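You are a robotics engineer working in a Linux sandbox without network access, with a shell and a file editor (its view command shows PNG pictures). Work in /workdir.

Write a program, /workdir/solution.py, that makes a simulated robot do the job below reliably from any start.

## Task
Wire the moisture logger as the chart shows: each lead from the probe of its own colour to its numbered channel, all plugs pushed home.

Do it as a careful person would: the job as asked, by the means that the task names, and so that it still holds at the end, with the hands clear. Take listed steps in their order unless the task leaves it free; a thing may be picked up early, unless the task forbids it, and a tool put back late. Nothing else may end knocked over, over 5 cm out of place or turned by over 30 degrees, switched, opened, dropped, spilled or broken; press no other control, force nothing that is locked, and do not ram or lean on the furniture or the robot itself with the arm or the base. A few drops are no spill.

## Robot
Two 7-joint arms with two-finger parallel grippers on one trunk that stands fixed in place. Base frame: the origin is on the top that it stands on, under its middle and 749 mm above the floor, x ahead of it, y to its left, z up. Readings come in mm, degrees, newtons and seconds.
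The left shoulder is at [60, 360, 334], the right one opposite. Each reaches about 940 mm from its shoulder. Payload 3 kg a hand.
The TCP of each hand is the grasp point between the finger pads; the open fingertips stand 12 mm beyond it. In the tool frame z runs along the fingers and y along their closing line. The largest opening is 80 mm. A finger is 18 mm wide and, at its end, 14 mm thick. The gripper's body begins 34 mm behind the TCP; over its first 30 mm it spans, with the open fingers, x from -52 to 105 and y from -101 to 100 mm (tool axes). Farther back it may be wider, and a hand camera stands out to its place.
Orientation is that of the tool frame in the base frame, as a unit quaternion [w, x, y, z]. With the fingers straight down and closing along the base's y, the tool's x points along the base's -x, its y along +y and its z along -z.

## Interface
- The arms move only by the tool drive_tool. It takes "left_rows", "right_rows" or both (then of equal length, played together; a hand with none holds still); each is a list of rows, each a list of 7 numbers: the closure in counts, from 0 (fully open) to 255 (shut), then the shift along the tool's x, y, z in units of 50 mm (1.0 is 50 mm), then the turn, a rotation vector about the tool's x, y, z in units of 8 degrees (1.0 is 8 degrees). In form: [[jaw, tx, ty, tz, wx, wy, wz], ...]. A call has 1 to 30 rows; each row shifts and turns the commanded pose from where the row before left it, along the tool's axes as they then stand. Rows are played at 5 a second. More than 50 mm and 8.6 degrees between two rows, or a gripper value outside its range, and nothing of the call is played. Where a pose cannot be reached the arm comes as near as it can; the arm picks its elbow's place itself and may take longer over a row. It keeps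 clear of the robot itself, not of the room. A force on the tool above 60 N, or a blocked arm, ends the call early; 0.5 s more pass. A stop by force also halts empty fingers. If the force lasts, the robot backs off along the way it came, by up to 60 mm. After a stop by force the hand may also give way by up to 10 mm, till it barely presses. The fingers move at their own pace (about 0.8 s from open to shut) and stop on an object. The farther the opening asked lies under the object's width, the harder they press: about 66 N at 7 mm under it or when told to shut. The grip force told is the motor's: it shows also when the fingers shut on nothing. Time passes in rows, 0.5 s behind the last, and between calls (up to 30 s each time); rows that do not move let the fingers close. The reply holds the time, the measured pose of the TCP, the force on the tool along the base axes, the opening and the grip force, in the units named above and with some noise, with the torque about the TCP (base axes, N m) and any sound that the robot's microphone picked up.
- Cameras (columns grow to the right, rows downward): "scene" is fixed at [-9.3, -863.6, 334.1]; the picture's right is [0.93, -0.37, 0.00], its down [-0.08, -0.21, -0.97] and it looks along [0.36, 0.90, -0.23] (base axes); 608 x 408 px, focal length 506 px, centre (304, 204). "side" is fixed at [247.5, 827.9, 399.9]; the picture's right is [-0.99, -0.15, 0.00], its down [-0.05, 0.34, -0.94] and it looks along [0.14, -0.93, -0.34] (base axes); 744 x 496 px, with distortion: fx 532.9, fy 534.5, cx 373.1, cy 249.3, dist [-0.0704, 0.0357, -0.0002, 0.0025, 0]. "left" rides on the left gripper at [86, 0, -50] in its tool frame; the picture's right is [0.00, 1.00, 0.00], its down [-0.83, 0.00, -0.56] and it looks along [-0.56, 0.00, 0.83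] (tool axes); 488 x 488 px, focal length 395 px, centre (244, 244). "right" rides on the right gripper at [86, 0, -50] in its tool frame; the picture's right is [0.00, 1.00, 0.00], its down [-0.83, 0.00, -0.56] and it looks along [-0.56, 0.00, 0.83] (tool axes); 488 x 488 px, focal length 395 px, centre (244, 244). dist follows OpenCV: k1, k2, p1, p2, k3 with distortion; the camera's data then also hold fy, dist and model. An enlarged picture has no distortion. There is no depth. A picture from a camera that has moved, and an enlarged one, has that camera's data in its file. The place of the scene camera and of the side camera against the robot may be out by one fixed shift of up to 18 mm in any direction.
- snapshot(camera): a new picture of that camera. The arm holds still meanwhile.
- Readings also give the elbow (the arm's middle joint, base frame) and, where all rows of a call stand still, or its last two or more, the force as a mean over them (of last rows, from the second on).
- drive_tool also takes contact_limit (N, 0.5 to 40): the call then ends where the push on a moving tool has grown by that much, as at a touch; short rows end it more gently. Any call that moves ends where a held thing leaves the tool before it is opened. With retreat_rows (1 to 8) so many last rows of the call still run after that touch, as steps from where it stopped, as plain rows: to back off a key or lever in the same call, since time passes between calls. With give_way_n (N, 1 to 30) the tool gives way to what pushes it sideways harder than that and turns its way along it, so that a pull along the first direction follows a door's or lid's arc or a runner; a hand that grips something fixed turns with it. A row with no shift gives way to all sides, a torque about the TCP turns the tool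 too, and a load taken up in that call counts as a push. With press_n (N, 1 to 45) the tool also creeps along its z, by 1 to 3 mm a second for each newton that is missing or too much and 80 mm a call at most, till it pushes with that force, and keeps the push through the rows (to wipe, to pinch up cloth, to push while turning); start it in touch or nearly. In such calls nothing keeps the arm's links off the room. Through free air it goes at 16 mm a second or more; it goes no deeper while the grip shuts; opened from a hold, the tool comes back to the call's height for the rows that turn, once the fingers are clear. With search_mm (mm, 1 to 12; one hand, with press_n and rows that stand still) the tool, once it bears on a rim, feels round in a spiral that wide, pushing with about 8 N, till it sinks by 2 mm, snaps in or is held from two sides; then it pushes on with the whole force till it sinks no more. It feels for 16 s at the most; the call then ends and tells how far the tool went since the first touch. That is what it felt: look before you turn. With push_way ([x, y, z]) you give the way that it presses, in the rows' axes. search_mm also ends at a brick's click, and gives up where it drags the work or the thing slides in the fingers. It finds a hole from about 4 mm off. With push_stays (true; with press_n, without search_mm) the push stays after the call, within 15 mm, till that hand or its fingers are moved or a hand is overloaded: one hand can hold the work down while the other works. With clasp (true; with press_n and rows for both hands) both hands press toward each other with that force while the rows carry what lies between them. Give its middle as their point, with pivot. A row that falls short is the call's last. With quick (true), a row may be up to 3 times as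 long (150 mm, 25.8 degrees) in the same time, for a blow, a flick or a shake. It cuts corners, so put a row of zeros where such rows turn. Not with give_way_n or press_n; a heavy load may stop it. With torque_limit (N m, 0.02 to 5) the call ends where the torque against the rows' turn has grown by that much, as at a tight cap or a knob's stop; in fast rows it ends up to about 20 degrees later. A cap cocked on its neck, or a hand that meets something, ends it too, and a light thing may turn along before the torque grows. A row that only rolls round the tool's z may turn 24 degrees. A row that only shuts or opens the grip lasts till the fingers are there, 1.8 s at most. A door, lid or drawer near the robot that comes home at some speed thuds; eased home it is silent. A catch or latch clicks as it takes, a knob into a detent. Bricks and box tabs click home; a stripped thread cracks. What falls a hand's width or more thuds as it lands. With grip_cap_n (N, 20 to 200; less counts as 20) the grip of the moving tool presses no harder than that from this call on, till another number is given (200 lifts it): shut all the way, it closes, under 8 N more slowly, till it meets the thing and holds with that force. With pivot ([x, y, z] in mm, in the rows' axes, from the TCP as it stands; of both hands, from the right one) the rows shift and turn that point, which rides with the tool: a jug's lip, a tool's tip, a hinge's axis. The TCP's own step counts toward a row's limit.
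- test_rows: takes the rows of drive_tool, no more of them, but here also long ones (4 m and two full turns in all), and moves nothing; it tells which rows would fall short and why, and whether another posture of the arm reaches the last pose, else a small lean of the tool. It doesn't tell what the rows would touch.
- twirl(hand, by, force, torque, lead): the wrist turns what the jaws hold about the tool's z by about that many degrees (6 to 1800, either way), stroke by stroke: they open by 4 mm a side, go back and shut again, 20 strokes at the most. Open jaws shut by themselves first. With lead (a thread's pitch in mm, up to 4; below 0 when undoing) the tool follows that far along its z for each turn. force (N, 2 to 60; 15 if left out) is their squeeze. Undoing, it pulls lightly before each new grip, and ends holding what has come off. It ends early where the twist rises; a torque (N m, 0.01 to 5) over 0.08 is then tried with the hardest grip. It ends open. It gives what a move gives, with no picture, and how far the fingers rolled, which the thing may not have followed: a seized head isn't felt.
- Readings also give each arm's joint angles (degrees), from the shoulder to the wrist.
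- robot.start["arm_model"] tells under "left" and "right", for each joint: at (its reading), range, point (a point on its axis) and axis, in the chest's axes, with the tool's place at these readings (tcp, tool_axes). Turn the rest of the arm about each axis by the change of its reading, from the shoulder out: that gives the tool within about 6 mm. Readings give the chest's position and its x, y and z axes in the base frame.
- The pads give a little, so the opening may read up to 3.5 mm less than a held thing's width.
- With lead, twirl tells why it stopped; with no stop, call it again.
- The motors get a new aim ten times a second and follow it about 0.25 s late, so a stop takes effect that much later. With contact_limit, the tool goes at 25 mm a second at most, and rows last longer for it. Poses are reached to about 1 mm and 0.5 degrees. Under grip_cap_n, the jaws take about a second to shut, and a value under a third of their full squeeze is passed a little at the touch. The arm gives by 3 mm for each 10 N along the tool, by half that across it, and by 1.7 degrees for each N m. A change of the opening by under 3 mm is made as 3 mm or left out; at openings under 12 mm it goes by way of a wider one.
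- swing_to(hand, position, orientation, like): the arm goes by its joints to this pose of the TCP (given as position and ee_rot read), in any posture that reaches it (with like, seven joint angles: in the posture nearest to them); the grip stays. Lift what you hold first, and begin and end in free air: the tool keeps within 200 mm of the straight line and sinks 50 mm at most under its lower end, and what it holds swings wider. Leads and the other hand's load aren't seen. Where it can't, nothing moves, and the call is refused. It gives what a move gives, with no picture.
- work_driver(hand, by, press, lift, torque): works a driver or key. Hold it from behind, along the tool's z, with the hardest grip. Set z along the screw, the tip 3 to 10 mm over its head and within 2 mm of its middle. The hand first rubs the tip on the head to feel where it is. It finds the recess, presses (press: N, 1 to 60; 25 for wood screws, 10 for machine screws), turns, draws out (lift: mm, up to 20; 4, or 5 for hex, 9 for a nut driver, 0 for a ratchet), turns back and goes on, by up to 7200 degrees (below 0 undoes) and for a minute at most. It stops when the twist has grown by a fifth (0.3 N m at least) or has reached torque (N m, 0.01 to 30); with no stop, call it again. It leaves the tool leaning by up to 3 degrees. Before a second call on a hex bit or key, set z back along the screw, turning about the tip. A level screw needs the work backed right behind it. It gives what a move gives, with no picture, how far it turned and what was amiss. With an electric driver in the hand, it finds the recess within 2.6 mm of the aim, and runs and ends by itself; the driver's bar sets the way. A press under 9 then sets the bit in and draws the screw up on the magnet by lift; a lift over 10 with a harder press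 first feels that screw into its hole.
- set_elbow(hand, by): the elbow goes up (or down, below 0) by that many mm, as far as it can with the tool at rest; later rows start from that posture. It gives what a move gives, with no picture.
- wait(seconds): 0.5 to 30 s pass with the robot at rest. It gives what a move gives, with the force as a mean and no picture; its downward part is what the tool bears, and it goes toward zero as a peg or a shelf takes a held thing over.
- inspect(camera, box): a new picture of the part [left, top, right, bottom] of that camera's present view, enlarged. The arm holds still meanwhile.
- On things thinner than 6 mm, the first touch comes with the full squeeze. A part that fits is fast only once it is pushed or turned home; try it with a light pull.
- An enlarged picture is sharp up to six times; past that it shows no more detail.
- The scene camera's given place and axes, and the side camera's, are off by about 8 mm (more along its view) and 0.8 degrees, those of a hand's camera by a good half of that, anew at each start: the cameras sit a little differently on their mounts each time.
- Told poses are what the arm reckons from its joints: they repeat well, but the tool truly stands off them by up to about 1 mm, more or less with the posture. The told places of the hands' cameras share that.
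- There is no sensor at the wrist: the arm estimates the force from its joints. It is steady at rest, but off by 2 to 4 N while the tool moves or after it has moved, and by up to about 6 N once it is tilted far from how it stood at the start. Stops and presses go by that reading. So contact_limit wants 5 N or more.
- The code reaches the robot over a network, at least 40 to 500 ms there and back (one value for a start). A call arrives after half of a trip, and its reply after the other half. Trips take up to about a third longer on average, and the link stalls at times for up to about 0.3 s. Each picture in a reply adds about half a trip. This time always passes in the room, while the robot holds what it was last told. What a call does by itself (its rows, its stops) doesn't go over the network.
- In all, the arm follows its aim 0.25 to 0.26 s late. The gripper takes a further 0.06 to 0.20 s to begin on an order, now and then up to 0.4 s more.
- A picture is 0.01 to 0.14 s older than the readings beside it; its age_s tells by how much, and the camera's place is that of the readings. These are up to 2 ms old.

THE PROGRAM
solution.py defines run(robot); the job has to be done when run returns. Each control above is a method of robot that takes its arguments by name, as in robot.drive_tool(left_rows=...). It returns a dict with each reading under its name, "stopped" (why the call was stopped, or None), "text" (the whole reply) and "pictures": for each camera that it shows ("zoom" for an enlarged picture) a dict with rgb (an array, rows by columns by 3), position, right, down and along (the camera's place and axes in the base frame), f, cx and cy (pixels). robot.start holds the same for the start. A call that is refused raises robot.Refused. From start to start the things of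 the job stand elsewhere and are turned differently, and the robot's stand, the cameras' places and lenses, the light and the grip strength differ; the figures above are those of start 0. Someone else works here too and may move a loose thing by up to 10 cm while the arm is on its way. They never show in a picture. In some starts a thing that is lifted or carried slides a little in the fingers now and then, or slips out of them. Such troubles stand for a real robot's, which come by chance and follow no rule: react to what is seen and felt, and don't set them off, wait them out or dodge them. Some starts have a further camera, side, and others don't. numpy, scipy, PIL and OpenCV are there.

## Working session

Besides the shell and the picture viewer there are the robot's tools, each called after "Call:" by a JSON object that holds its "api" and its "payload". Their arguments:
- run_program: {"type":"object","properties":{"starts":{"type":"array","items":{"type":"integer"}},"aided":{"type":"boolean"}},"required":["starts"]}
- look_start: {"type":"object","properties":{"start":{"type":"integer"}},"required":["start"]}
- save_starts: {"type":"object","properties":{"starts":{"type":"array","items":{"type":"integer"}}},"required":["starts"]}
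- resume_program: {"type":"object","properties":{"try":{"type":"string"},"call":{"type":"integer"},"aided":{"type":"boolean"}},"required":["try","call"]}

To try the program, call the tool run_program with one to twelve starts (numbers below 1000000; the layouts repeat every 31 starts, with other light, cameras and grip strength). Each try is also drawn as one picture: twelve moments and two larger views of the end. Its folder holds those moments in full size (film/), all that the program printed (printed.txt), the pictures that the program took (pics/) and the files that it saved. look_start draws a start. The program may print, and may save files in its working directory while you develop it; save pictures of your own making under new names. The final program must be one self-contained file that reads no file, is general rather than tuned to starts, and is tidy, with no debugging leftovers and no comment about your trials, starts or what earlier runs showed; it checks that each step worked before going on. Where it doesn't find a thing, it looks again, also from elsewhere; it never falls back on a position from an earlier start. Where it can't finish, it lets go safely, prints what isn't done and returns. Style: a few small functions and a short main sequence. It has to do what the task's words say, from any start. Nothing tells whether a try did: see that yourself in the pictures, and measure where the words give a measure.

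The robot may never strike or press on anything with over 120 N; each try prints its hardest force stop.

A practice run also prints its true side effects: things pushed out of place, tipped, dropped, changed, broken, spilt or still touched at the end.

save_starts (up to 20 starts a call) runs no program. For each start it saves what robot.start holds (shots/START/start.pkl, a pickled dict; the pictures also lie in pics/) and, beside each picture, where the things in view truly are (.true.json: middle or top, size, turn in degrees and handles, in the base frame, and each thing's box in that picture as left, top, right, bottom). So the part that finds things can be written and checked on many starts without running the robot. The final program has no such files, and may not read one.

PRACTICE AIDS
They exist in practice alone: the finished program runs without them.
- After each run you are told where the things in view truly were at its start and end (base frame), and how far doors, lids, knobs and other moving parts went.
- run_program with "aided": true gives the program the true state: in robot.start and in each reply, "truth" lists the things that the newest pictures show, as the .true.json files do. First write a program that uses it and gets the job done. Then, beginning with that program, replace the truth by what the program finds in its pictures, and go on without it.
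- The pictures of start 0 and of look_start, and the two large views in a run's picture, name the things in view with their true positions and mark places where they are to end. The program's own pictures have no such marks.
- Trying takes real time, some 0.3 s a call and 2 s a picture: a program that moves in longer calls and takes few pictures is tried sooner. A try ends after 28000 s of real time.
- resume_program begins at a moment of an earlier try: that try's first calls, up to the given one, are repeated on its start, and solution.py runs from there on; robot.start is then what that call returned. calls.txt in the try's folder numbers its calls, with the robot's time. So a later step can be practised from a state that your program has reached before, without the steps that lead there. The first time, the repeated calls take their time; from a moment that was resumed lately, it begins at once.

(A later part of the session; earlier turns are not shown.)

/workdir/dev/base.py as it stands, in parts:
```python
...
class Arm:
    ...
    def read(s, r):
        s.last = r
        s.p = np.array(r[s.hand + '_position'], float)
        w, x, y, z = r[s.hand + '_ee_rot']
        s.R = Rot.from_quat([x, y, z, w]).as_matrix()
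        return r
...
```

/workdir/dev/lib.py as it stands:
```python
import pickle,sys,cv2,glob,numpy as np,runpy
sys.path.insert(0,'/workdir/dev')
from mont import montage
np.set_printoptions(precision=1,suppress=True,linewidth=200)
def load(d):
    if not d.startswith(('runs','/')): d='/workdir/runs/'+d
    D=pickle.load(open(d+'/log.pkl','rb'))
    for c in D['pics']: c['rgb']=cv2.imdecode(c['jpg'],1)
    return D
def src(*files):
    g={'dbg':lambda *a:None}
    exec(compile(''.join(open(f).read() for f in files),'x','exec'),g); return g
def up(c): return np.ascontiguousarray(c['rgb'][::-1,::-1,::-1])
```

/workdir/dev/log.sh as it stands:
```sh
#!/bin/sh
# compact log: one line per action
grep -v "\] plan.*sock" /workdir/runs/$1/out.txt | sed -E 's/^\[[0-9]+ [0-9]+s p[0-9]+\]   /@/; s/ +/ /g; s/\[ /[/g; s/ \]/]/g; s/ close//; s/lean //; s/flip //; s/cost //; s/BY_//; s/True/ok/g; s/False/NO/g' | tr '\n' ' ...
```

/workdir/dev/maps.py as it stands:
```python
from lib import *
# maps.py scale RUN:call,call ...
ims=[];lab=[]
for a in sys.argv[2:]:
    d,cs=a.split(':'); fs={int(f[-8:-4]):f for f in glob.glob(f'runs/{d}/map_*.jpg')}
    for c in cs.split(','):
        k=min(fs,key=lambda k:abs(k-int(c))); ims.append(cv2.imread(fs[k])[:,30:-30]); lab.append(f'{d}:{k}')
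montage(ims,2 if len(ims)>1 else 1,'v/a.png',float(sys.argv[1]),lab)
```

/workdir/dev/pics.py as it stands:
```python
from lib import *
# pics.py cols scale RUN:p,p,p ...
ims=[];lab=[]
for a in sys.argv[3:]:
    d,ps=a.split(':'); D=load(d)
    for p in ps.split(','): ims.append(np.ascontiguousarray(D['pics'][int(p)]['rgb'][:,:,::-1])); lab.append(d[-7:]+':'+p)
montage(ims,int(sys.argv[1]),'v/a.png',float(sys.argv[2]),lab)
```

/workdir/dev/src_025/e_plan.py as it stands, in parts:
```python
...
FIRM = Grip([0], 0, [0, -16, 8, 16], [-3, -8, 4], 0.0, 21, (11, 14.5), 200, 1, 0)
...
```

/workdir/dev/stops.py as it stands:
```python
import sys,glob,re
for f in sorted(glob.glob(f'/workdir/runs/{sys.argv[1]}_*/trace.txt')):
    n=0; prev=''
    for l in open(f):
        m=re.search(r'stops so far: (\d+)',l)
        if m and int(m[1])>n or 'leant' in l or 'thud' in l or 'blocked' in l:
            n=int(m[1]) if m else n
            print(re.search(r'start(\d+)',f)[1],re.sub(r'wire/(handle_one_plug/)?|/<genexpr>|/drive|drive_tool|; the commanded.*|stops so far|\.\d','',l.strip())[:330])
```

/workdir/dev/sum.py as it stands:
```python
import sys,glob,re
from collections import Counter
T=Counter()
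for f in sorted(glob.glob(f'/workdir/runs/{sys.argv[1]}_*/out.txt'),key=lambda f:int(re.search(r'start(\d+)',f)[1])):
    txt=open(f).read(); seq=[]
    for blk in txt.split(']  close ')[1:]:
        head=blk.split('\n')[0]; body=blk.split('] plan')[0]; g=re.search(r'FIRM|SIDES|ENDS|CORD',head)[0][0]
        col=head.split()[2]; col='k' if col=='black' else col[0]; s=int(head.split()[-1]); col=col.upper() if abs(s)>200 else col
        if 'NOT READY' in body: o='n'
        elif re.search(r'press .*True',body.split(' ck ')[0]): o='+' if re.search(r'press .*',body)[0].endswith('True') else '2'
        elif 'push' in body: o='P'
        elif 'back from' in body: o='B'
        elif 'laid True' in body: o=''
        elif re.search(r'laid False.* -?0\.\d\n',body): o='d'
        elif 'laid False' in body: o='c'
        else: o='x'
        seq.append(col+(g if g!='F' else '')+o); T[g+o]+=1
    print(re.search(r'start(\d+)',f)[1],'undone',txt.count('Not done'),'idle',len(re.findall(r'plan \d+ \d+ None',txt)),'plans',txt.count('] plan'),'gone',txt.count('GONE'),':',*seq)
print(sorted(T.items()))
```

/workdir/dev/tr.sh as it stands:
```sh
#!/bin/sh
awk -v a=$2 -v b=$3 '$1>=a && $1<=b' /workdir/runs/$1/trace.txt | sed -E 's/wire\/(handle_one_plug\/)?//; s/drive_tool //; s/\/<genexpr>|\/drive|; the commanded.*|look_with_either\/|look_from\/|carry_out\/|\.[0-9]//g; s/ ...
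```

Call:
{"api": "run_program", "payload": {"starts": [14,15,16,17,18,19,20,21,22,23,24,25], "aided": true}}

```text
start 14: the program ran to its end; ended at 2548 s after 1207 calls; force stops 0; side effects: none; picture: runs/025_start14/film.png
truly, at the start (base frame, mm): red lead middle [366.0, 62.0, -7.0]; red plug middle [372.0, 326.0, -3.0], turned 7.0 degrees; red plug middle [335.0, -202.0, -3.0], turned 171.0 degrees; yellow lead middle [275.0, 79.0, -6.0]; yellow plug middle [225.0, 315.0, -3.0], turned -129.0 degrees; yellow plug middle [230.0, -181.0, -3.0], turned -3.0 degrees; green lead middle [419.0, -68.0, -7.0]; green plug middle [464.0, 176.0, -3.0], turned -151.0 degrees; green plug middle [405.0, -318.0, -3.0], turned 27.0 degrees; blue lead middle [304.0, 65.0, -7.0]; blue plug middle [337.0, 323.0, -3.0], turned 176.0 degrees; blue plug middle [304.0, -180.0, -3.0], turned 30.0 degrees; white lead middle [374.0, -82.0, -7.0]; white plug middle [399.0, 185.0, -3.0], turned -5.0 degrees; white plug middle [347.0, -348.0, -3.0], turned 174.0 degrees; black lead middle [249.0, -14.0, -6.0]
truly, at the end (base frame, mm): red lead middle [388.0, 207.0, 11.0]; red plug middle [513.0, 360.0, 39.0], turned -94.0 degrees; red plug middle [493.0, 33.0, 38.0], turned -94.0 degrees; yellow lead middle [437.0, 63.0, 37.0]; yellow plug middle [507.0, 270.0, 38.0], turned 86.0 degrees; yellow plug middle [487.0, -63.0, 38.0], turned -97.0 degrees; green lead middle [379.0, 51.0, 6.0]; green plug middle [502.0, 180.0, 38.0], turned -93.0 degrees; green plug middle [484.0, -111.0, 39.0], turned -94.0 degrees; blue lead middle [381.0, -87.0, 11.0]; blue plug middle [496.0, 80.0, 38.0], turned 82.0 degrees; blue plug middle [476.0, -259.0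, 38.0], turned 88.0 degrees; white lead middle [371.0, -174.0, 6.0]; white plug middle [490.0, -15.0, 38.0], turned -92.0 degrees; white plug middle [470.0, -349.0, 38.0], turned -94.0 degrees; black lead middle [431.0, -245.0, 34.0]

start 15: the program ran to its end; ended at 2427 s after 1176 calls; force stops 0; side effects: none; picture: runs/025_start15/film.png
truly, at the start (base frame, mm): red lead middle [404.0, -184.0, 4.0]; red plug middle [482.0, 72.0, 7.0], turned 163.0 degrees; red plug middle [348.0, -445.0, 7.0], turned -14.0 degrees; yellow lead middle [211.0, -148.0, 2.0]; yellow plug middle [208.0, 120.0, 7.0], turned -180.0 degrees; yellow plug middle [216.0, -416.0, 7.0], turned 1.0 degrees; green lead middle [451.0, -66.0, 2.0]; green plug middle [480.0, 194.0, 7.0], turned 174.0 degrees; green plug middle [506.0, -322.0, 7.0], turned 18.0 degrees; blue lead middle [308.0, -62.0, 2.0]; blue plug middle [352.0, 194.0, 7.0], turned 179.0 degrees; blue plug middle [338.0, -318.0, 7.0], turned 6.0 degrees; white lead middle [420.0, -170.0, 2.0]; white plug middle [386.0, 96.0, 7.0], turned 7.0 degrees; white plug middle [451.0, -436.0, 7.0], turned -174.0 degrees; black lead middle [240.0, -40.0, 3.0]
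truly, at the end (base frame, mm): red lead middle [371.0, 148.0, 24.0]; red plug middle [475.0, 319.0, 48.0], turned 94.0 degrees; red plug middle [500.0, -8.0, 48.0], turned 94.0 degrees; yellow lead middle [420.0, 18.0, 36.0]; yellow plug middle [482.0, 229.0, 48.0], turned 87.0 degrees; yellow plug middle [508.0, -103.0, 48.0], turned 95.0 degrees; green lead middle [379.0, -8.0, 16.0]; green plug middle [489.0, 140.0, 48.0], turned 92.0 degrees; green plug middle [511.0, -151.0, 48.0], turned 95.0 degrees; blue lead middle [399.0, -137.0, 21.0]; blue plug middle [496.0, 40.0, 48.0], turned 93.0 degrees; blue plug middle [523.0, -299.0, 48.0], turned -175.0 degrees; white lead middle [403.0, -229.0, 19.0]; white plug middle [504.0, -56.0, 48.0], turned -85.0 degrees; white plug middle [530.0, -389.0, 48.0], turned -86.0 degrees; black lead middle [445.0, -289.0, 41.0]

start 16: the program ran to its end; ended at 2615 s after 1267 calls; force stops 0; side effects: none; picture: runs/025_start16/film.png
truly, at the start (base frame, mm): red lead middle [314.0, 34.0, -7.0]; red plug middle [322.0, 294.0, -3.0], turned 12.0 degrees; red plug middle [297.0, -224.0, -3.0], turned -164.0 degrees; yellow lead middle [219.0, -85.0, -7.0]; yellow plug middle [192.0, 182.0, -3.0], turned -174.0 degrees; yellow plug middle [251.0, -351.0, -3.0], turned 7.0 degrees; green lead middle [437.0, -7.0, -7.0]; green plug middle [431.0, 257.0, -3.0], turned -171.0 degrees; green plug middle [427.0, -270.0, -3.0], turned 8.0 degrees; blue lead middle [280.0, -6.0, -7.0]; blue plug middle [300.0, 251.0, -3.0], turned -168.0 degrees; blue plug middle [274.0, -264.0, -3.0], turned 10.0 degrees; white lead middle [360.0, -5.0, -7.0]; white plug middle [355.0, 263.0, -3.0], turned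 0.0 degrees; white plug middle [351.0, -273.0, -3.0], turned 179.0 degrees; black lead middle [222.0, -18.0, -6.0]
truly, at the end (base frame, mm): red lead middle [359.0, 261.0, 10.0]; red plug middle [481.0, 419.0, 38.0], turned -17.0 degrees; red plug middle [469.0, 91.0, 38.0], turned -93.0 degrees; yellow lead middle [385.0, 132.0, 19.0]; yellow plug middle [478.0, 329.0, 38.0], turned 87.0 degrees; yellow plug middle [466.0, -5.0, 39.0], turned 89.0 degrees; green lead middle [391.0, 95.0, 10.0]; green plug middle [475.0, 239.0, 38.0], turned 87.0 degrees; green plug middle [464.0, -53.0, 39.0], turned -92.0 degrees; blue lead middle [353.0, -26.0, 15.0]; blue plug middle [471.0, 139.0, 38.0], turned 86.0 degrees; blue plug middle [459.0, -201.0, 38.0], turned -95.0 degrees; white lead middle [348.0, -121.0, 10.0]; white plug middle [468.0, 43.0, 39.0], turned 88.0 degrees; white plug middle [455.0, -291.0, 38.0], turned -107.0 degrees; black lead middle [388.0, -182.0, 29.0]

start 17: the program ran to its end; ended at 4712 s after 2063 calls; force stops 382, the hardest at 103 N; side effects: pressed on the robot itself with the arm or base; picture: runs/025_start17/film.png
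truly, at the start (base frame, mm): red lead middle [281.0, -85.0, -2.0]; red plug middle [341.0, 151.0, 2.0], turned -62.0 degrees; red plug middle [377.0, -321.0, 2.0], turned -126.0 degrees; yellow lead middle [188.0, 14.0, -3.0]; yellow plug middle [198.0, 271.0, 2.0], turned 176.0 degrees; yellow plug middle [183.0, -248.0, 2.0], turned 23.0 degrees; green lead middle [468.0, -115.0, -3.0]; green plug middle [445.0, 138.0, 2.0], turned -158.0 degrees; green plug middle [479.0, -363.0, 2.0], turned 27.0 degrees; blue lead middle [313.0, -64.0, -3.0]; blue plug middle [294.0, 203.0, 2.0], turned -176.0 degrees; blue plug middle [335.0, -331.0, 2.0], turned 5.0 degrees; white lead middle [422.0, 51.0, -3.0]; white plug middle [437.0, 312.0, 2.0], turned -17.0 degrees; white plug middle [373.0, -195.0, 2.0], turned 142.0 degrees; black lead middle [232.0, -114.0, -2.0]
truly, at the end (base frame, mm): red lead middle [364.0, 173.0, 37.0]; red plug middle [470.0, 349.0, 43.0], turned -86.0 degrees; red plug middle [199.0, 132.0, 4.0], turned -82.0 degrees; yellow lead middle [388.0, 92.0, 31.0]; yellow plug middle [477.0, 259.0, 43.0], turned -83.0 degrees; yellow plug middle [502.0, -74.0, 43.0], turned 94.0 degrees; green lead middle [372.0, 16.0, 13.0]; green plug middle [484.0, 170.0, 43.0], turned 93.0 degrees; green plug middle [506.0, -121.0, 43.0], turned 94.0 degrees; blue lead middle [397.0, -118.0, 16.0]; blue plug middle [491.0, 70.0, 43.0], turned -92.0 degrees; blue plug middle [517.0, -269.0, 43.0], turned -127.0 degrees; white lead middle [418.0, -188.0, 27.0]; white plug middle [499.0, -26.0, 43.0], turned -86.0 degrees; white plug middle [524.0, -359.0, 43.0], turned -86.0 degrees; black lead middle [393.0, -324.0, 16.0]

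start 18: the program ran to its end; ended at 2876 s after 1220 calls; force stops 1, the hardest at 60 N; side effects: none; picture: runs/025_start18/film.png
truly, at the start (base frame, mm): red lead middle [367.0, -117.0, -2.0]; red plug middle [386.0, 147.0, 2.0], turned -14.0 degrees; red plug middle [378.0, -384.0, 2.0], turned -178.0 degrees; yellow lead middle [202.0, 20.0, -3.0]; yellow plug middle [170.0, 260.0, 2.0], turned -139.0 degrees; yellow plug middle [153.0, -234.0, 2.0], turned 6.0 degrees; green lead middle [450.0, 107.0, -3.0]; green plug middle [513.0, 340.0, 2.0], turned 140.0 degrees; green plug middle [482.0, -153.0, 2.0], turned 2.0 degrees; blue lead middle [343.0, 95.0, -1.0]; blue plug middle [308.0, 359.0, 2.0], turned -173.0 degrees; blue plug middle [320.0, -164.0, 2.0], turned -48.0 degrees; white lead middle [378.0, -23.0, -3.0]; white plug middle [407.0, 243.0, 2.0], turned -5.0 degrees; white plug middle [352.0, -288.0, 2.0], turned -178.0 degrees; black lead middle [285.0, 113.0, -3.0]
truly, at the end (base frame, mm): red lead middle [401.0, 248.0, 14.0]; red plug middle [528.0, 400.0, 43.0], turned -94.0 degrees; red plug middle [506.0, 73.0, 43.0], turned -94.0 degrees; yellow lead middle [398.0, 153.0, 18.0]; yellow plug middle [522.0, 310.0, 43.0], turned 83.0 degrees; yellow plug middle [500.0, -23.0, 43.0], turned -95.0 degrees; green lead middle [387.0, 92.0, 14.0]; green plug middle [516.0, 220.0, 43.0], turned -93.0 degrees; green plug middle [497.0, -71.0, 43.0], turned -94.0 degrees; blue lead middle [387.0, -46.0, 18.0]; blue plug middle [509.0, 120.0, 43.0], turned -92.0 degrees; blue plug middle [487.0, -219.0, 43.0], turned 86.0 degrees; white lead middle [379.0, -135.0, 14.0]; white plug middle [503.0, 25.0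, 43.0], turned -98.0 degrees; white plug middle [480.0, -308.0, 43.0], turned 77.0 degrees; black lead middle [356.0, -246.0, 16.0]

start 19: the program ran to its end; ended at 2769 s after 1307 calls; force stops 1, the hardest at 64 N; side effects: none; picture: runs/025_start19/film.png
truly, at the start (base frame, mm): red lead middle [321.0, -161.0, 2.0]; red plug middle [349.0, 81.0, 7.0], turned -11.0 degrees; red plug middle [311.0, -418.0, 7.0], turned -173.0 degrees; yellow lead middle [108.0, -60.0, 2.0]; yellow plug middle [192.0, 161.0, 7.0], turned -14.0 degrees; yellow plug middle [177.0, -266.0, 7.0], turned -132.0 degrees; green lead middle [431.0, -92.0, 2.0]; green plug middle [429.0, 136.0, 7.0], turned -140.0 degrees; green plug middle [400.0, -315.0, 7.0], turned 30.0 degrees; blue lead middle [260.0, -268.0, 2.0]; blue plug middle [293.0, -4.0, 7.0], turned -10.0 degrees; blue plug middle [183.0, -508.0, 7.0], turned -51.0 degrees; white lead middle [350.0, -241.0, 2.0]; white plug middle [397.0, 12.0, 7.0], turned -29.0 degrees; white plug middle [315.0, -499.0, 7.0], turned 153.0 degrees; black lead middle [190.0, -134.0, 2.0]
truly, at the end (base frame, mm): red lead middle [376.0, 72.0, 19.0]; red plug middle [497.0, 219.0, 48.0], turned -92.0 degrees; red plug middle [475.0, -108.0, 48.0], turned -94.0 degrees; yellow lead middle [395.0, -70.0, 39.0]; yellow plug middle [491.0, 129.0, 48.0], turned -91.0 degrees; yellow plug middle [468.0, -204.0, 48.0], turned -94.0 degrees; green lead middle [354.0, -96.0, 16.0]; green plug middle [485.0, 39.0, 48.0], turned -92.0 degrees; green plug middle [465.0, -252.0, 48.0], turned -97.0 degrees; blue lead middle [354.0, -225.0, 24.0]; blue plug middle [478.0, -60.0, 48.0], turned -94.0 degrees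; blue plug middle [455.0, -399.0, 48.0], turned -94.0 degrees; white lead middle [348.0, -312.0, 20.0]; white plug middle [471.0, -156.0, 48.0], turned -93.0 degrees; white plug middle [449.0, -489.0, 48.0], turned -96.0 degrees; black lead middle [377.0, -380.0, 41.0]

start 20: the program ran to its end; ended at 2514 s after 1037 calls; force stops 0; side effects: none; picture: runs/025_start20/film.png
truly, at the start (base frame, mm): red lead middle [452.0, -137.0, -5.0]; red plug middle [433.0, 129.0, -1.0], turned 3.0 degrees; red plug middle [423.0, -394.0, -1.0], turned 154.0 degrees; yellow lead middle [154.0, -188.0, -5.0]; yellow plug middle [70.0, 62.0, -1.0], turned -176.0 degrees; yellow plug middle [207.0, -447.0, -1.0], turned 18.0 degrees; green lead middle [400.0, -21.0, -4.0]; green plug middle [366.0, 235.0, -1.0], turned 159.0 degrees; green plug middle [449.0, -282.0, -1.0], turned 8.0 degrees; blue lead middle [393.0, -244.0, -5.0]; blue plug middle [427.0, 21.0, -1.0], turned 168.0 degrees; blue plug middle [361.0, -510.0, -1.0], turned -7.0 degrees; white lead middle [314.0, -111.0, -5.0]; white plug middle [367.0, 149.0, -1.0], turned -2.0 degrees; white plug middle [322.0, -366.0, -1.0], turned -149.0 degrees; black lead middle [235.0, -67.0, -5.0]
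truly, at the end (base frame, mm): red lead middle [364.0, -134.0, 9.0]; red plug middle [453.0, 3.0, -1.0], turned -47.0 degrees; red plug middle [465.0, -73.0, 40.0], turned -89.0 degrees; yellow lead middle [352.0, -16.0, 14.0]; yellow plug middle [453.0, 165.0, 40.0], turned -55.0 degrees; yellow plug middle [470.0, -168.0, 40.0], turned -89.0 degrees; green lead middle [342.0, -83.0, 12.0]; green plug middle [458.0, 75.0, 40.0], turned -86.0 degrees; green plug middle [472.0, -216.0, 40.0], turned -88.0 degrees; blue lead middle [368.0, -214.0, 17.0]; blue plug middle [463.0, -25.0, 40.0], turned -85.0 degrees; blue plug middle [480.0, -364.0, 40.0], turned 93.0 degrees; white lead middle [360.0, -291.0, 14.0]; white plug middle [468.0, -121.0, 40.0], turned -86.0 degrees; white plug middle [484.0, -454.0, 40.0], turned -88.0 degrees; black lead middle [386.0, -373.0, 30.0]

start 21: the program ran to its end; ended at 2710 s after 1327 calls; force stops 0; side effects: none; picture: runs/025_start21/film.png
truly, at the start (base frame, mm): red lead middle [317.0, -45.0, -6.0]; red plug middle [372.0, 215.0, -2.0], turned -27.0 degrees; red plug middle [327.0, -309.0, -2.0], turned -166.0 degrees; yellow lead middle [246.0, 89.0, -6.0]; yellow plug middle [261.0, 356.0, -2.0], turned 176.0 degrees; yellow plug middle [231.0, -179.0, -2.0], turned -3.0 degrees; green lead middle [451.0, -74.0, -6.0]; green plug middle [496.0, 185.0, -2.0], turned 156.0 degrees; green plug middle [436.0, -338.0, -2.0], turned -15.0 degrees; blue lead middle [299.0, -47.0, -6.0]; blue plug middle [322.0, 220.0, -2.0], turned 175.0 degrees; blue plug middle [278.0, -314.0, -2.0], turned -4.0 degrees; white lead middle [397.0, 67.0, -6.0]; white plug middle [502.0, 307.0, -2.0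], turned -31.0 degrees; white plug middle [376.0, -184.0, -2.0], turned -161.0 degrees; black lead middle [275.0, -38.0, -6.0]
truly, at the end (base frame, mm): red lead middle [399.0, 197.0, 11.0]; red plug middle [529.0, 353.0, 39.0], turned -95.0 degrees; red plug middle [501.0, 26.0, 39.0], turned 99.0 degrees; yellow lead middle [392.0, 107.0, 16.0]; yellow plug middle [521.0, 263.0, 39.0], turned -90.0 degrees; yellow plug middle [493.0, -70.0, 39.0], turned 85.0 degrees; green lead middle [380.0, 33.0, 10.0]; green plug middle [514.0, 173.0, 39.0], turned 83.0 degrees; green plug middle [489.0, -118.0, 39.0], turned -95.0 degrees; blue lead middle [378.0, -88.0, 13.0]; blue plug middle [505.0, 74.0, 39.0], turned -62.0 degrees; blue plug middle [476.0, -265.0, 39.0], turned 86.0 degrees; white lead middle [368.0, -177.0, 11.0]; white plug middle [497.0, -22.0, 39.0], turned -95.0 degrees; white plug middle [468.0, -354.0, 39.0], turned -97.0 degrees; black lead middle [347.0, -299.0, 10.0]

start 22: the program ran to its end; ended at 2920 s after 1442 calls; force stops 0; side effects: none; picture: runs/025_start22/film.png
truly, at the start (base frame, mm): red lead middle [283.0, 23.0, 2.0]; red plug middle [288.0, 291.0, 6.0], turned -5.0 degrees; red plug middle [318.0, -241.0, 6.0], turned -163.0 degrees; yellow lead middle [178.0, -85.0, 2.0]; yellow plug middle [109.0, 174.0, 6.0], turned -165.0 degrees; yellow plug middle [250.0, -343.0, 6.0], turned 16.0 degrees; green lead middle [431.0, -65.0, 1.0]; green plug middle [400.0, 182.0, 6.0], turned 147.0 degrees; green plug middle [438.0, -324.0, 6.0], turned -16.0 degrees; blue lead middle [223.0, 62.0, 2.0]; blue plug middle [230.0, 324.0, 6.0], turned 169.0 degrees; blue plug middle [276.0, -196.0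, 6.0], turned 4.0 degrees; white lead middle [338.0, 101.0, 2.0]; white plug middle [320.0, 368.0, 6.0], turned 4.0 degrees; white plug middle [355.0, -166.0, 6.0], turned -177.0 degrees; black lead middle [151.0, 23.0, 2.0]
truly, at the end (base frame, mm): red lead middle [352.0, 236.0, 28.0]; red plug middle [431.0, 439.0, 47.0], turned -87.0 degrees; red plug middle [448.0, 112.0, 47.0], turned -89.0 degrees; yellow lead middle [334.0, 187.0, 23.0]; yellow plug middle [436.0, 349.0, 47.0], turned -87.0 degrees; yellow plug middle [453.0, 16.0, 47.0], turned -88.0 degrees; green lead middle [333.0, 87.0, 16.0]; green plug middle [440.0, 259.0, 47.0], turned -79.0 degrees; green plug middle [455.0, -32.0, 47.0], turned -88.0 degrees; blue lead middle [341.0, -15.0, 23.0]; blue plug middle [445.0, 159.0, 47.0], turned -83.0 degrees; blue plug middle [462.0, -180.0, 47.0], turned 93.0 degrees; white lead middle [362.0, -82.0, 25.0]; white plug middle [450.0, 64.0, 47.0], turned -87.0 degrees; white plug middle [467.0, -270.0, 47.0], turned -88.0 degrees; black lead middle [342.0, -218.0, 25.0]

start 23: the program ran to its end; ended at 2441 s after 1053 calls; force stops 0; side effects: none; picture: runs/025_start23/film.png
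truly, at the start (base frame, mm): red lead middle [276.0, 130.0, 0.0]; red plug middle [327.0, 381.0, 2.0], turned -30.0 degrees; red plug middle [348.0, -114.0, 2.0], turned -147.0 degrees; yellow lead middle [230.0, -118.0, -3.0]; yellow plug middle [126.0, 121.0, 2.0], turned -140.0 degrees; yellow plug middle [250.0, -381.0, 2.0], turned -5.0 degrees; green lead middle [420.0, 68.0, -3.0]; green plug middle [425.0, 332.0, 2.0], turned -168.0 degrees; green plug middle [397.0, -198.0, 2.0], turned -1.0 degrees; blue lead middle [286.0, -9.0, -3.0]; blue plug middle [257.0, 258.0, 2.0], turned -174.0 degrees; blue plug middle [295.0, -276.0, 2.0], turned -2.0 degrees; white lead middle [397.0, -91.0, -1.0]; white plug middle [449.0, 171.0, 2.0], turned -12.0 degrees; white plug middle [364.0, -356.0, 2.0], turned 175.0 degrees; black lead middle [228.0, -63.0, -2.0]
truly, at the end (base frame, mm): red lead middle [334.0, 218.0, 17.0]; red plug middle [448.0, 386.0, 43.0], turned -89.0 degrees; red plug middle [457.0, 58.0, 43.0], turned -89.0 degrees; yellow lead middle [375.0, 93.0, 21.0]; yellow plug middle [450.0, 296.0, 43.0], turned 88.0 degrees; yellow plug middle [460.0, -38.0, 43.0], turned 93.0 degrees; green lead middle [334.0, 66.0, 14.0]; green plug middle [453.0, 206.0, 43.0], turned 89.0 degrees; green plug middle [461.0, -85.0, 43.0], turned -89.0 degrees; blue lead middle [348.0, -65.0, 15.0]; blue plug middle [455.0, 106.0, 43.0], turned -88.0 degrees; blue plug middle [465.0, -233.0, 43.0], turned 91.0 degrees; white lead middle [349.0, -156.0, 14.0]; white plug middle [458.0, 10.0, 43.0], turned -88.0 degrees; white plug middle [468.0, -323.0, 43.0], turned -91.0 degrees; black lead middle [392.0, -219.0, 32.0]

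start 24: the program ran to its end; ended at 3021 s after 1343 calls; force stops 0; side effects: none; picture: runs/025_start24/film.png
truly, at the start (base frame, mm): red lead middle [356.0, -45.0, 1.0]; red plug middle [310.0, 219.0, 5.0], turned 10.0 degrees; red plug middle [401.0, -309.0, 5.0], turned -171.0 degrees; yellow lead middle [248.0, -62.0, 2.0]; yellow plug middle [182.0, 195.0, 5.0], turned -170.0 degrees; yellow plug middle [322.0, -311.0, 5.0], turned 1.0 degrees; green lead middle [490.0, -36.0, 1.0]; green plug middle [432.0, 218.0, 5.0], turned -153.0 degrees; green plug middle [455.0, -293.0, 5.0], turned -26.0 degrees; blue lead middle [299.0, 96.0, 1.0]; blue plug middle [257.0, 355.0, 5.0], turned -146.0 degrees; blue plug middle [353.0, -164.0, 5.0], turned 17.0 degrees; white lead middle [398.0, 204.0, 1.0]; white plug middle [414.0, 464.0, 5.0], turned -16.0 degrees; white plug middle [425.0, -59.0, 5.0], turned 177.0 degrees; black lead middle [245.0, -24.0, 2.0]
truly, at the end (base frame, mm): red lead middle [372.0, 272.0, 15.0]; red plug middle [451.0, 469.0, 46.0], turned -83.0 degrees; red plug middle [488.0, 143.0, 46.0], turned -89.0 degrees; yellow lead middle [376.0, 191.0, 22.0]; yellow plug middle [461.0, 380.0, 46.0], turned 97.0 degrees; yellow plug middle [500.0, 48.0, 46.0], turned 97.0 degrees; green lead middle [400.0, 100.0, 20.0]; green plug middle [471.0, 290.0, 46.0], turned 98.0 degrees; green plug middle [505.0, 0.0, 46.0], turned 96.0 degrees; blue lead middle [397.0, 20.0, 14.0]; blue plug middle [483.0, 191.0, 46.0], turned -84.0 degrees; blue plug middle [522.0, -147.0, 46.0], turned 98.0 degrees; white lead middle [428.0, -65.0, 25.0]; white plug middle [494.0, 96.0, 46.0], turned -83.0 degrees; white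 plug middle [533.0, -236.0, 46.0], turned 96.0 degrees; black lead middle [399.0, -197.0, 20.0]

start 25: the program ran to its end; ended at 3658 s after 1527 calls; force stops 0; side effects: none; picture: runs/025_start25/film.png
truly, at the start (base frame, mm): red lead middle [337.0, -140.0, -2.0]; red plug middle [322.0, 125.0, 2.0], turned 0.0 degrees; red plug middle [369.0, -405.0, 2.0], turned -175.0 degrees; yellow lead middle [154.0, 10.0, -2.0]; yellow plug middle [182.0, 257.0, 2.0], turned 143.0 degrees; yellow plug middle [128.0, -231.0, 2.0], turned -54.0 degrees; green lead middle [391.0, 47.0, -2.0]; green plug middle [436.0, 294.0, 2.0], turned 169.0 degrees; green plug middle [417.0, -192.0, 2.0], turned -26.0 degrees; blue lead middle [249.0, -38.0, -2.0]; blue plug middle [220.0, 192.0, 2.0], turned 131.0 degrees; blue plug middle [270.0, -279.0, 2.0], turned -34.0 degrees; white lead middle [341.0, 0.0, -2.0]; white plug middle [362.0, 267.0, 2.0], turned 177.0 degrees; white plug middle [332.0, -267.0, 2.0], turned 2.0 degrees; black lead middle [266.0, 48.0, -3.0]
truly, at the end (base frame, mm): red lead middle [407.0, 136.0, 37.0]; red plug middle [470.0, 351.0, 43.0], turned -90.0 degrees; red plug middle [459.0, 23.0, 43.0], turned 89.0 degrees; yellow lead middle [349.0, 100.0, 24.0]; yellow plug middle [467.0, 261.0, 43.0], turned 89.0 degrees; yellow plug middle [456.0, -73.0, 43.0], turned -85.0 degrees; green lead middle [375.0, 40.0, 20.0]; green plug middle [464.0, 171.0, 43.0], turned 84.0 degrees; green plug middle [455.0, -121.0, 43.0], turned 89.0 degrees; blue lead middle [373.0, -107.0, 23.0]; blue plug middle [461.0, 71.0, 43.0], turned -81.0 degrees; blue plug middle [450.0, -268.0, 43.0], turned 94.0 degrees; white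 lead middle [355.0, -160.0, 25.0]; white plug middle [458.0, -25.0, 43.0], turned -91.0 degrees; white plug middle [447.0, -358.0, 43.0], turned -92.0 degrees; black lead middle [341.0, -45.0, 25.0]
```

```bash
cd /workdir && python3 dev/sum.py 025; cat > dev/ends.py <<'EOF'
import sys,glob,re
W=dict(red=(400,72),yel=(310,-24),gre=(220,-72),blu=(-220,120),whi=(-310,24),bla=(-400,-120))
for f in sorted(glob.glob(f'/workdir/runs/{sys.argv[1]}_*/out.txt'),key=lambda f:int(re.search(r'start(\d+)',f)[1])):
    t=open(f).read(); m=re.search(r'\] END (.*)',t); P=re.findall(r'\((\w+),\[(.*?),(.*?),(.*?)\]',m[1]) if m else []
    bad=[p for p in P if not(-8<=int(p[1])<=-4 and min(abs(int(p[2])-y) for y in W[p[0]])<3 and abs(int(p[3])-48)<3)]
    ck=re.findall(r'press (\S+) .*\n.*(?: ck|GONE) \S+ True',t)
    print(re.search(r'start(\d+)',f)[1],'ok',len(P)-len(bad),*bad,*re.findall(r'Not done: the (\w+) lead is not in its (\w+)',t),'| unreached',len(re.findall(r' ck \S+ False',t)),'ck',*(['%.0f..%.0f'%(min(map(float,ck)),max(map(float,ck)))] if ck else []),'resnap',len(re.findall(r'press .*True\n.* ck \S+ True',t)))
EOF
python3 dev/ends.py 025; python3 dev/stops.py 025 | cut -c1-260 | awk '{c[$1]++; if (c[$1]<=3) print}'
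```

```text
14 undone 1 idle 6 plans 26 gone 1 : w+ GE G+ R+ b+ rE gE gS g+ W+ Y+ B+ r+ y+ Kx KS K+ kEx kS k+
15 undone 1 idle 6 plans 26 gone 1 : w+ GEx REx RCc R+ b+ gE g+ W+ GE G+ Y+ B+ k+ y+ rE r+ KS K+
16 undone 1 idle 6 plans 32 gone 1 : GE G+ W+ R+ Y+ k+ bE b+ rE gE wEx wSc wC yE y+ K+ r+ wE w+ gEc gE g+ BB BB BE B+
17 undone 1 idle 2 plans 44 gone 1 : GE G+ W+ R+ k+ B+ Y+ rE r+ wEc wEc wSc wn wn wn gCn gCn gCn wEn wEn wEn wCn wCn wCn wSn wn wSn y+ bn bn bn bEn bEn bEn bSn bSn bSn bCn bCn bCn bCn bCn bCn bn bn bn gCn gCn gCn wCn wCn wCn Kn Kn Kn bCn bCn bCn bSn bSx gEn gEn gEn wSn wEn wEn KS K+ gEx gCc g+ wC bE b+ wS w+ rS
18 undone 1 idle 6 plans 24 gone 1 : B+ RE R+ W+ GCc G+ K+ Y+ rE r+ gE k+ wC wE w+ g+ y+ b+
19 undone 0 idle 0 plans 23 gone 0 : w+ R+ GE G+ Y+ rE r+ gS gE g+ W+ k+ bE b+ y2 KE KS KS KE K+ BE BE Bn B+
20 undone 1 idle 6 plans 34 gone 0 : bE b+ gE g+ G+ rE rE r+ wE w+ k+ W+ BE YC Y+ y+ BE B+ KCn KCn KC KS KE KE KS KS KS KE KE K+
21 undone 1 idle 9 plans 44 gone 1 : GE G+ WE W+ R+ y+ KS K+ B+ rC wSc r+ gS g+ wE w+ b+ Y+ k+ WCc
22 undone 1 idle 14 plans 44 gone 1 : GE G+ W+ r+ gE g+ B+ wE w+ RS R+ b+ YB YE Y+ y+ KE K+ k+
23 undone 1 idle 6 plans 25 gone 1 : W+ GE G+ RS R+ Y+ B+ k+ rE r+ gEx y+ gCc gE b+ K+ wE w+ g+
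24 undone 1 idle 11 plans 44 gone 1 : GE wE w+ B+ r+ GE WS W+ g+ GEx GE G+ RS R+ bE b+ y+ k+ YE Y+ KE K+
25 undone 1 idle 0 plans 44 gone 0 : GE G+ w+ B+ RE R+ k+ rE gE g+ W+ r+ b+ Kn KB KS KB KS KB KE KB KB KS KB KEx YE Y+ y+ KS KB KB KE KB KB KB KS KE KCn KCn KC KB KS KS KE KE KS KB
[('C', 7), ('Cc', 5), ('Cn', 25), ('E', 69), ('Ec', 3), ('En', 11), ('Ex', 8), ('F+', 141), ('F2', 1), ('FB', 16), ('Fn', 15), ('Fx', 1), ('S', 28), ('Sc', 3), ('Sn', 7), ('Sx', 1)]
14 ok 10 ('yellow', 'channel') | unreached 1 ck -11..0 resnap 0
15 ok 10 ('black', 'probe') | unreached 0 ck -16..-8 resnap 0
16 ok 10 ('green', 'probe') | unreached 0 ck -17..-4 resnap 0
17 ok 9 ('red', '-293', '204', '10') ('red', 'channel') | unreached 0 ck -11..1 resnap 0
18 ok 10 ('yellow', 'probe') | unreached 0 ck -14..1 resnap 0
19 ok 10 | unreached 0 ck -15..-8 resnap 0
20 ok 9 ('red', '-16', '149', '6') ('red', 'probe') | unreached 0 ck resnap 0
21 ok 10 ('white', 'probe') | unreached 0 ck -17..-10 resnap 0
22 ok 10 ('red', 'probe') | unreached 0 ck -17..-10 resnap 0
23 ok 10 ('yellow', 'probe') | unreached 1 ck -17..-6 resnap 0
24 ok 10 ('red', 'probe') | unreached 0 ck -17..-9 resnap 0
25 ok 10 ('black', 'probe') | unreached 0 ck resnap 0
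17 498 1200  right survey/look_with_either/look/look_from/swing/rise/move posit=[400,10,130] ft_fo=[5,4,-18] grip_=29 joint=[59,17,-10,126,-4,49,-36] : 1, the hardest at 73 N stopped in row 4 (right hand): the force on the tool passed its limit at 73 N (the re
17 499 1203  right survey/look_with_either/look/look_from/swing/rise/move posit=[399,12,136] ft_fo=[4,5,-18] grip_=30 joint=[57,17,-9,125,-1,52,-39] : 2, the hardest at 83 N stopped in row 5 (right hand): the force on the tool passed its limit at 83 N (the rea
17 500 1206  right survey/look_with_either/look/look_from/swing/rise/move posit=[420,38,161] ft_fo=[1,2,-18] grip_=28 joint=[55,20,-7,116,0,60,-42] : 3, the hardest at 83 N stopped in row 8 (right hand): the force on the tool passed its limit at 72 N (the read
18 446 1035  right carry_out/take/set_fingers posit=[386,-22,17] ft_fo=[-1,1,2] grip_=32 joint=[44,26,1,140,-2,12,35] : 1, the hardest at 60 N stopped in row 1 (right hand): the force on the tool passed its limit at 60 N (the readings are from after the stop)
19 493 986  right carry_out/take/move posit=[315,-490,14] ft_fo=[1,3,0] grip_=21 joint=[-31,15,5,162,39,16,9] : 1, the hardest at 64 N stopped in row 6 (right hand): the force on the tool passed its limit at 64 N (the readings are from after the stop)
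19 763 1571  left carry_out/let_go/rise/move posit=[227,-42,340] ft_fo=[-0,2,-1] grip_=24 joint=[71,-19,-3,138,-1,60,22] heard: thud : 1, the hardest at 64 N
19 790 1635  left carry_out/let_go/rise/move posit=[241,-23,340] ft_fo=[-1,1,-1] grip_=24 joint=[68,-21,-3,140,-1,61,40] heard: thud : 1, the hardest at 64 N
25 1070 2424  left carry_out/let_go/rise/move posit=[203,-21,334] ft_fo=[0,0,1] grip_=24 joint=[67,-24,2,143,1,60,-93] heard: thud
25 1183 2770  right carry_out/let_go/rise/move posit=[199,15,335] ft_fo=[0,0,-2] grip_=22 joint=[59,-26,9,144,4,61,-74] heard: thud
25 1429 3427  right carry_out/let_go/rise/move posit=[208,42,334] ft_fo=[2,0,-1] grip_=46 joint=[71,-20,-1,139,-0,60,-167] heard: thud
```

```bash
cd /workdir && python3 - <<'EOF'
import re,glob,collections
R=collections.defaultdict(list)
for f in sorted(glob.glob('runs/025_*/out.txt')):
    t=open(f).read(); L={}
    for m in re.finditer(r'close .*FIRM  (\w)\w+ lean (\S+) flip (\d+).*sock (\S+)',t): L[int(m[4])]=(int(m[2]),m[3])
    for m in re.finditer(r'press (\S+) \[ *(\S+).*\n.*(?: ck|GONE) (\S+) True (\S+)',t):
        k=min(L,key=lambda y:abs(y-int(m[3]))); R[L[k]].append((float(m[1]),round(float(m[2])),float(m[4])))
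for k in sorted(R): print(k,*['%.0f/%.0f'%(a,w)+('(%d)'%f if f>-40 else '') for a,f,w in sorted(R[k])])
EOF
grep -B1 GONE runs/025_start{14,22}/out.txt
```

```text
(-16, '0') -15/5 -10/6 -10/5 -8/6 -7/7 -6/8
(0, '0') -17/6 -13/5 -13/5 -12/5 -12/6
(0, '180') -17/6 -17/5 -17/5 -16/5 -12/6 -11/6 -11/6
(8, '0') -17/5 -14/5 -13/6 -13/6 -13/5 -13/6 -12/6 -12/5 -11/5 -11/5 -9/7 -9/6 -9/6 -9/7 -4/12
(8, '180') -14/5 -14/5 -14/6 -13/5 -13/6 -13/5 -13/6 -12/6 -12/6 -12/6 -12/6 -12/5 -11/6 -10/6 -10/6 -10/6 -10/5 -10/6 -9/6 -9/6 -9/6 -9/8 -9/7 -8/6 -8/6 -8/5 -8/6 1/7(1)
(16, '0') -15/5 -14/6 -14/6 -14/5 -14/6 -14/6 -14/5 -14/6 -14/5 -14/6 -14/5 -14/6 -13/6 -13/6 -13/5 -13/5 -13/6 -13/6 -13/6 -13/5 -13/5 -12/6 -12/5 -12/5 -11/6 -11/5 -11/6 -11/6 -11/5 -11/6 -11/6 -11/6 -10/6 -10/6 -10/7 -10/11 -10/6 -10/8 -10/6 -10/6 -10/8 -10/8 -10/6 -10/6 -8/11 0/13(-4) 1/13
(16, '180') -15/6 -14/6 -13/6 -13/5 -12/5 -12/6 -12/6 -10/6 -10/6 -10/6
runs/025_start14/out.txt-[1095 2358s p116]   press 0.4 [-4. -4.  1.] False
runs/025_start14/out.txt:[1096 2360s p116] GONE -24 True 12.6
--
runs/025_start22/out.txt-[1080 2313s p111]   press -16.6 [-44.   1.   4.] False
runs/025_start22/out.txt:[1088 2326s p111] GONE 398 True 5.3
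```

```bash
cd /workdir && sh dev/log.sh 025_start17 | grep -m4 -A0 "white.*\(ENDS\|SIDES\)" | cut -c1-200; sh dev/tr.sh 025_start17 488 500 170 | grep -v snapshot; sh dev/log.sh 025_start25 | grep "black" | head -12 | cut -c1-210; sh dev/log.sh 025_start20 | grep "red\|black" | cut -c1-170
```

```text
[421 1022s p64] 7 5 white (-97,133,80) ENDS right 18 0 2.7 -> (-245,0) sock 24 took [-0.3 0.3 0.2] 33.0 laid NO [120.8 89.7 41.7] 33.0
[451 1092s p70] 7 5 white (-121,100,84) ENDS right 0 0 2.5 -> (-230,0) sock 24 took [-0.1 -0. 2.5] 33.0 laid NO [111.5 70.6 2.7] 33.0
[479 1158s p76] 7 5 white (-115,75,81) SIDES right 16 180 3.1 -> (-230,0) sock 24 took [0.2 -0.1 7.5] 12.6 laid NO [115.2 55.2 2.1] 12.6
--
[586 1318s p90] 7 5 white (-111,54,77) ENDS left 0 180 2.5 -> (-230,-40) sock 24 NOT READY
488 1177 right move posit=[386,17,21] ft_fo=[1,-1,-2] grip_=12 joint=[63,31,-11,125,-3,37,-29]
489 1179 right lay_down/move posit=[387,-3,30] ft_fo=[2,4,-1] grip_=12 joint=[62,28,-12,129,-4,34,-30] stopped in row 2 (right hand): the force on the tool changed by as 
490 1181 right lay_down/move posit=[388,-2,18] ft_fo=[3,4,0] grip_=12 joint=[62,30,-12,129,-4,33,-30]
492 1184 right let_go/set_fingers posit=[389,-0,19] ft_fo=[1,-1,-0] grip_=24 joint=[62,30,-12,129,-4,33,-30]
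493 1189 right let_go/move posit=[387,-3,99] ft_fo=[5,4,-8] grip_=25 joint=[62,18,-12,131,-6,43,-30]
494 1190 right let_go/rise/move posit=[387,-3,105] ft_fo=[5,5,-10] grip_=25 joint=[62,18,-12,131,-6,44,-31] stopped in row 1 (right hand): the force on the tool changed b
495 1192 right let_go/rise/move posit=[387,-3,106] ft_fo=[5,5,-12] grip_=25 joint=[61,17,-12,130,-6,44,-31] stopped in row 2 (right hand): the force on the tool changed b
496 1195 right let_go/rise/move posit=[406,16,125] ft_fo=[0,1,-9] grip_=25 joint=[61,19,-11,125,-6,49,-31] stopped in row 5 (right hand): the force on the tool changed by
497 1197 right let_go/rise/move posit=[397,8,121] ft_fo=[1,4,-8] grip_=25 joint=[60,17,-11,128,-6,47,-32] stopped in row 2 (right hand): the force on the tool changed by 
498 1200 right survey/look/swing/rise/move posit=[400,10,130] ft_fo=[5,4,-18] grip_=29 joint=[59,17,-10,126,-4,49,-36]  stopped in row 4 (right hand): the force on the to
499 1203 right survey/look/swing/rise/move posit=[399,12,136] ft_fo=[4,5,-18] grip_=30 joint=[57,17,-9,125,-1,52,-39]  stopped in row 5 (right hand): the force on the too
500 1206 right survey/look/swing/rise/move posit=[420,38,161] ft_fo=[1,2,-18] grip_=28 joint=[55,20,-7,116,0,60,-42]  stopped in row 8 (right hand): the force on the tool
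[340 662s p50] 4 8 black (-160,345,82) FIRM right 16 0 0.4 -> (-59,-120) sock -120 took [-0.3 -1. -0.1] 12.9 push [-14.3 -0.1 1.2] press -5.2 [-33. -1. 1.] ok
[629 1299s p87] 9 3 black (-233,-141,-111) FIRM right 8 180 1.0 -> (-59,-401) sock -401 NOT READY
[632 1303s p87] 9 3 black (-233,-141,-111) FIRM right 16 180 0.9 -> (-59,-401) sock -401 took [-0.2 0. 0.8] 12.5 back from [-64.9 -315.3 92.6] laid ok [-2.3 -4.3 -1.4] 12.5
[660 1393s p93] 9 3 black (-237,-148,-111) SIDES left 16 0 2.4 -> (-230,-100) sock -401 took [-0.1 0.5 1.3] 12.9 laid ok [0.2 0. 0.1] 12.9
[687 1453s p98] 9 3 black (-230,-100,-104) FIRM right 0 180 0.8 -> (-59,-401) sock -401 took [-0.1 -0.2 0.7] 12.5 back from [-65.3 -316.1 92.5] laid ok [0.5 -1.3 0.1] 12.5
[716 1546s p104] 9 3 black (-232,-105,-102) SIDES left 0 0 2.1 -> (-215,-60) sock -401 took [0.4 -0.2 1.3] 12.9 laid ok [-0.3 0.1 0.2] 12.9
[743 1604s p109] 9 3 black (-219,-59,-95) FIRM right 0 180 0.6 -> (-59,-401) sock -401 took [-0.1 -0.7 0.3] 12.5 back from [-64.9 -316.8 91.5] laid ok [-0.4 -2. 0.] 12.5
[772 1695s p115] 9 3 black (-238,-63,-75) ENDS left 0 180 2.5 -> (-215,-20) sock -401 took [-0.7 -0.2 2.5] 32.8 laid ok [-0.3 -0.3 0.6] 32.8
[799 1754s p120] 9 3 black (-218,-15,-70) FIRM right 0 180 0.4 -> (-59,-401) sock -401 took [0.1 0.1 0.7] 12.9 back from [-64.6 -314. 92.7] laid ok [-1.9 -2.8 1.3] 12.5
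[827 1840s p126] 9 3 black (-224,-15,-46) FIRM right -16 0 0.7 -> (-59,-401) sock -401 took [-0.4 -0.2 0.2] 12.9 back from [-65. -312.9 91.5] laid NO [-3.3 -3.7 0.6] 12.9
[858 1940s p133] 9 3 black (-230,-21,-31) SIDES left 0 0 2.0 -> (-200,20) sock -401 took [-0. -0.4 1.5] 12.9 laid ok [0.1 -0.6 -0.2] 12.9
[885 2000s p138] 9 3 black (-204,17,-27) FIRM right -16 0 0.6 -> (-59,-401) sock -401 took [0.6 -0. 2.4] 12.9 back from [-66.9 -177.7 94.] laid ok [-1.9 -3.4 0.4] 12.9
[249 521s p44] 3 9 red (-59,-238,-118) ENDS right 34 180 3.5 -> (-125,-360) sock 72 took [-0.7 -0.2 0.6] 32.5 laid ok [-0.1 0. -0.4] 32.5
[281 600s p49] 3 9 red (-125,-360,-120) ENDS right 18 180 2.9 -> (-125,-440) sock 72 took [0. 0.2 -0.8] 32.5 laid ok [-0.1 -0.2 -0.2] 32.5
[307 664s p54] 3 9 red (-126,-445,-69) FIRM right 8 180 2.2 -> (-64,72) sock 72 took [0.1 0.6 -0.7] 12.9 push [-12. 0.3 0.3] press -3.3 [-22. -1. 2.] ok
[414 934s p69] 5 7 black (-311,330,102) FIRM right 16 0 2.1 -> (-64,-120) sock -120 took [0.5 -0.5 -0.7] 12.9 push [-11. 0.8 1.1] press -3.1 [-21. -1. 4.] ok
[682 1647s p109] 10 2 black (-428,62,-180) CORD 75 right 0 0 4.7 -> (-333,75) sock -399 NOT READY
[685 1659s p109] 10 2 black (-428,62,-180) CORD 75 right 0 180 4.7 -> (-153,-265) sock -399 NOT READY
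[687 1665s p109] 10 2 black (-428,62,-180) CORD 120 left 0 0 4.5 -> (-226,-29) sock -399 took [-0.1 0.1 -0.3] 3.1 laid ok [0.2 -0.2 0.1] 3.1
[714 1739s p114] 10 1 black (-331,30,144) SIDES left 0 0 2.4 -> (-230,0) sock -399 took [-0.2 -0.5 -0.5] 12.6 laid ok [-0.3 0.7 -0.4] 12.6
[741 1816s p119] 10 1 black (-329,-10,175) ENDS left 18 0 3.2 -> (-215,0) sock -399 took [0.8 -0.1 -0.6] 32.5 laid ok [0. 0. 0.4] 32.5
[768 1889s p124] 10 1 black (-303,11,-165) ENDS left 18 0 3.3 -> (-161,-2) sock -399 took [-0.3 -0.2 -1.1] 32.5 laid ok [-0.4 -0.9 1.6] 32.5
[795 1964s p129] 10 1 black (-289,7,-139) SIDES left 16 0 2.2 -> (-245,80) sock -399 took [0.1 -0.3 -0.3] 12.6 laid ok [0.2 -0.8 0.3] 12.6
[822 2036s p134] 10 1 black (-249,74,-86) SIDES left 0 0 2.0 -> (-245,120) sock -399 took [0.5 -0.3 -0.5] 12.9 laid ok [-0.6 -0.5 0.1] 12.9
[849 2102s p139] 10 1 black (-246,115,-80) SIDES left 0 0 2.0 -> (-290,140) sock -399 took [0.1 -0. -0.4] 12.9 laid ok [0.6 -0.4 0.2] 12.9
[876 2167s p144] 10 1 black (-285,130,-79) ENDS left 0 180 2.7 -> (-230,120) sock -399 took [0. -0.1 0.6] 32.5 laid ok [-0.2 0. 0.3] 32.5
[903 2233s p149] 10 1 black (-254,149,-76) ENDS left 0 180 2.7 -> (-290,100) sock -399 took [-0.1 -0.3 0.6] 32.5 laid ok [-0.8 0.1 -0.3] 32.5
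[931 2301s p154] 10 2 black (-291,102,-40) FIRM right -16 0 0.8 -> (-59,-399) sock -399 took [-0.4 -0.2 -0.7] 12.9 push [-5.8 0.6 0.3] press 2.1 [-19. -3. -1.] ok
[1035 2509s p176] END [(yel,[-8,310,47]),(gre,[-7,220,47]),(red,[-16,149,6]),(blu,[-7,120,47]),(red,[-7,72,47]),(whi,[-6,24,47]),(yel,[-7,-23,47]),(gre,[-7,-71,47]),(blu,
Not done: the red lead is not in its probe.
```

```bash
cd /workdir && python3 dev/pics.py 6 0.62 025_start17:64,66,70,72,76,78 && cp v/a.png v/b.png; python3 dev/maps.py 0.62 025_start17:86,416 025_start20:86,245,276,303,360,1000 025_start25:335,625 && python3 - <<'EOF'
import cv2,numpy as np
a=cv2.imread('/workdir/v/a.png');b=cv2.imread('/workdir/v/b.png'); b=cv2.resize(b,(a.shape[1],b.shape[0]*a.shape[1]//b.shape[1]),interpolation=cv2.INTER_AREA); cv2.imwrite('/workdir/v/a.png',np.vstack([b,a]))
EOF
```

```text
(no output)
```

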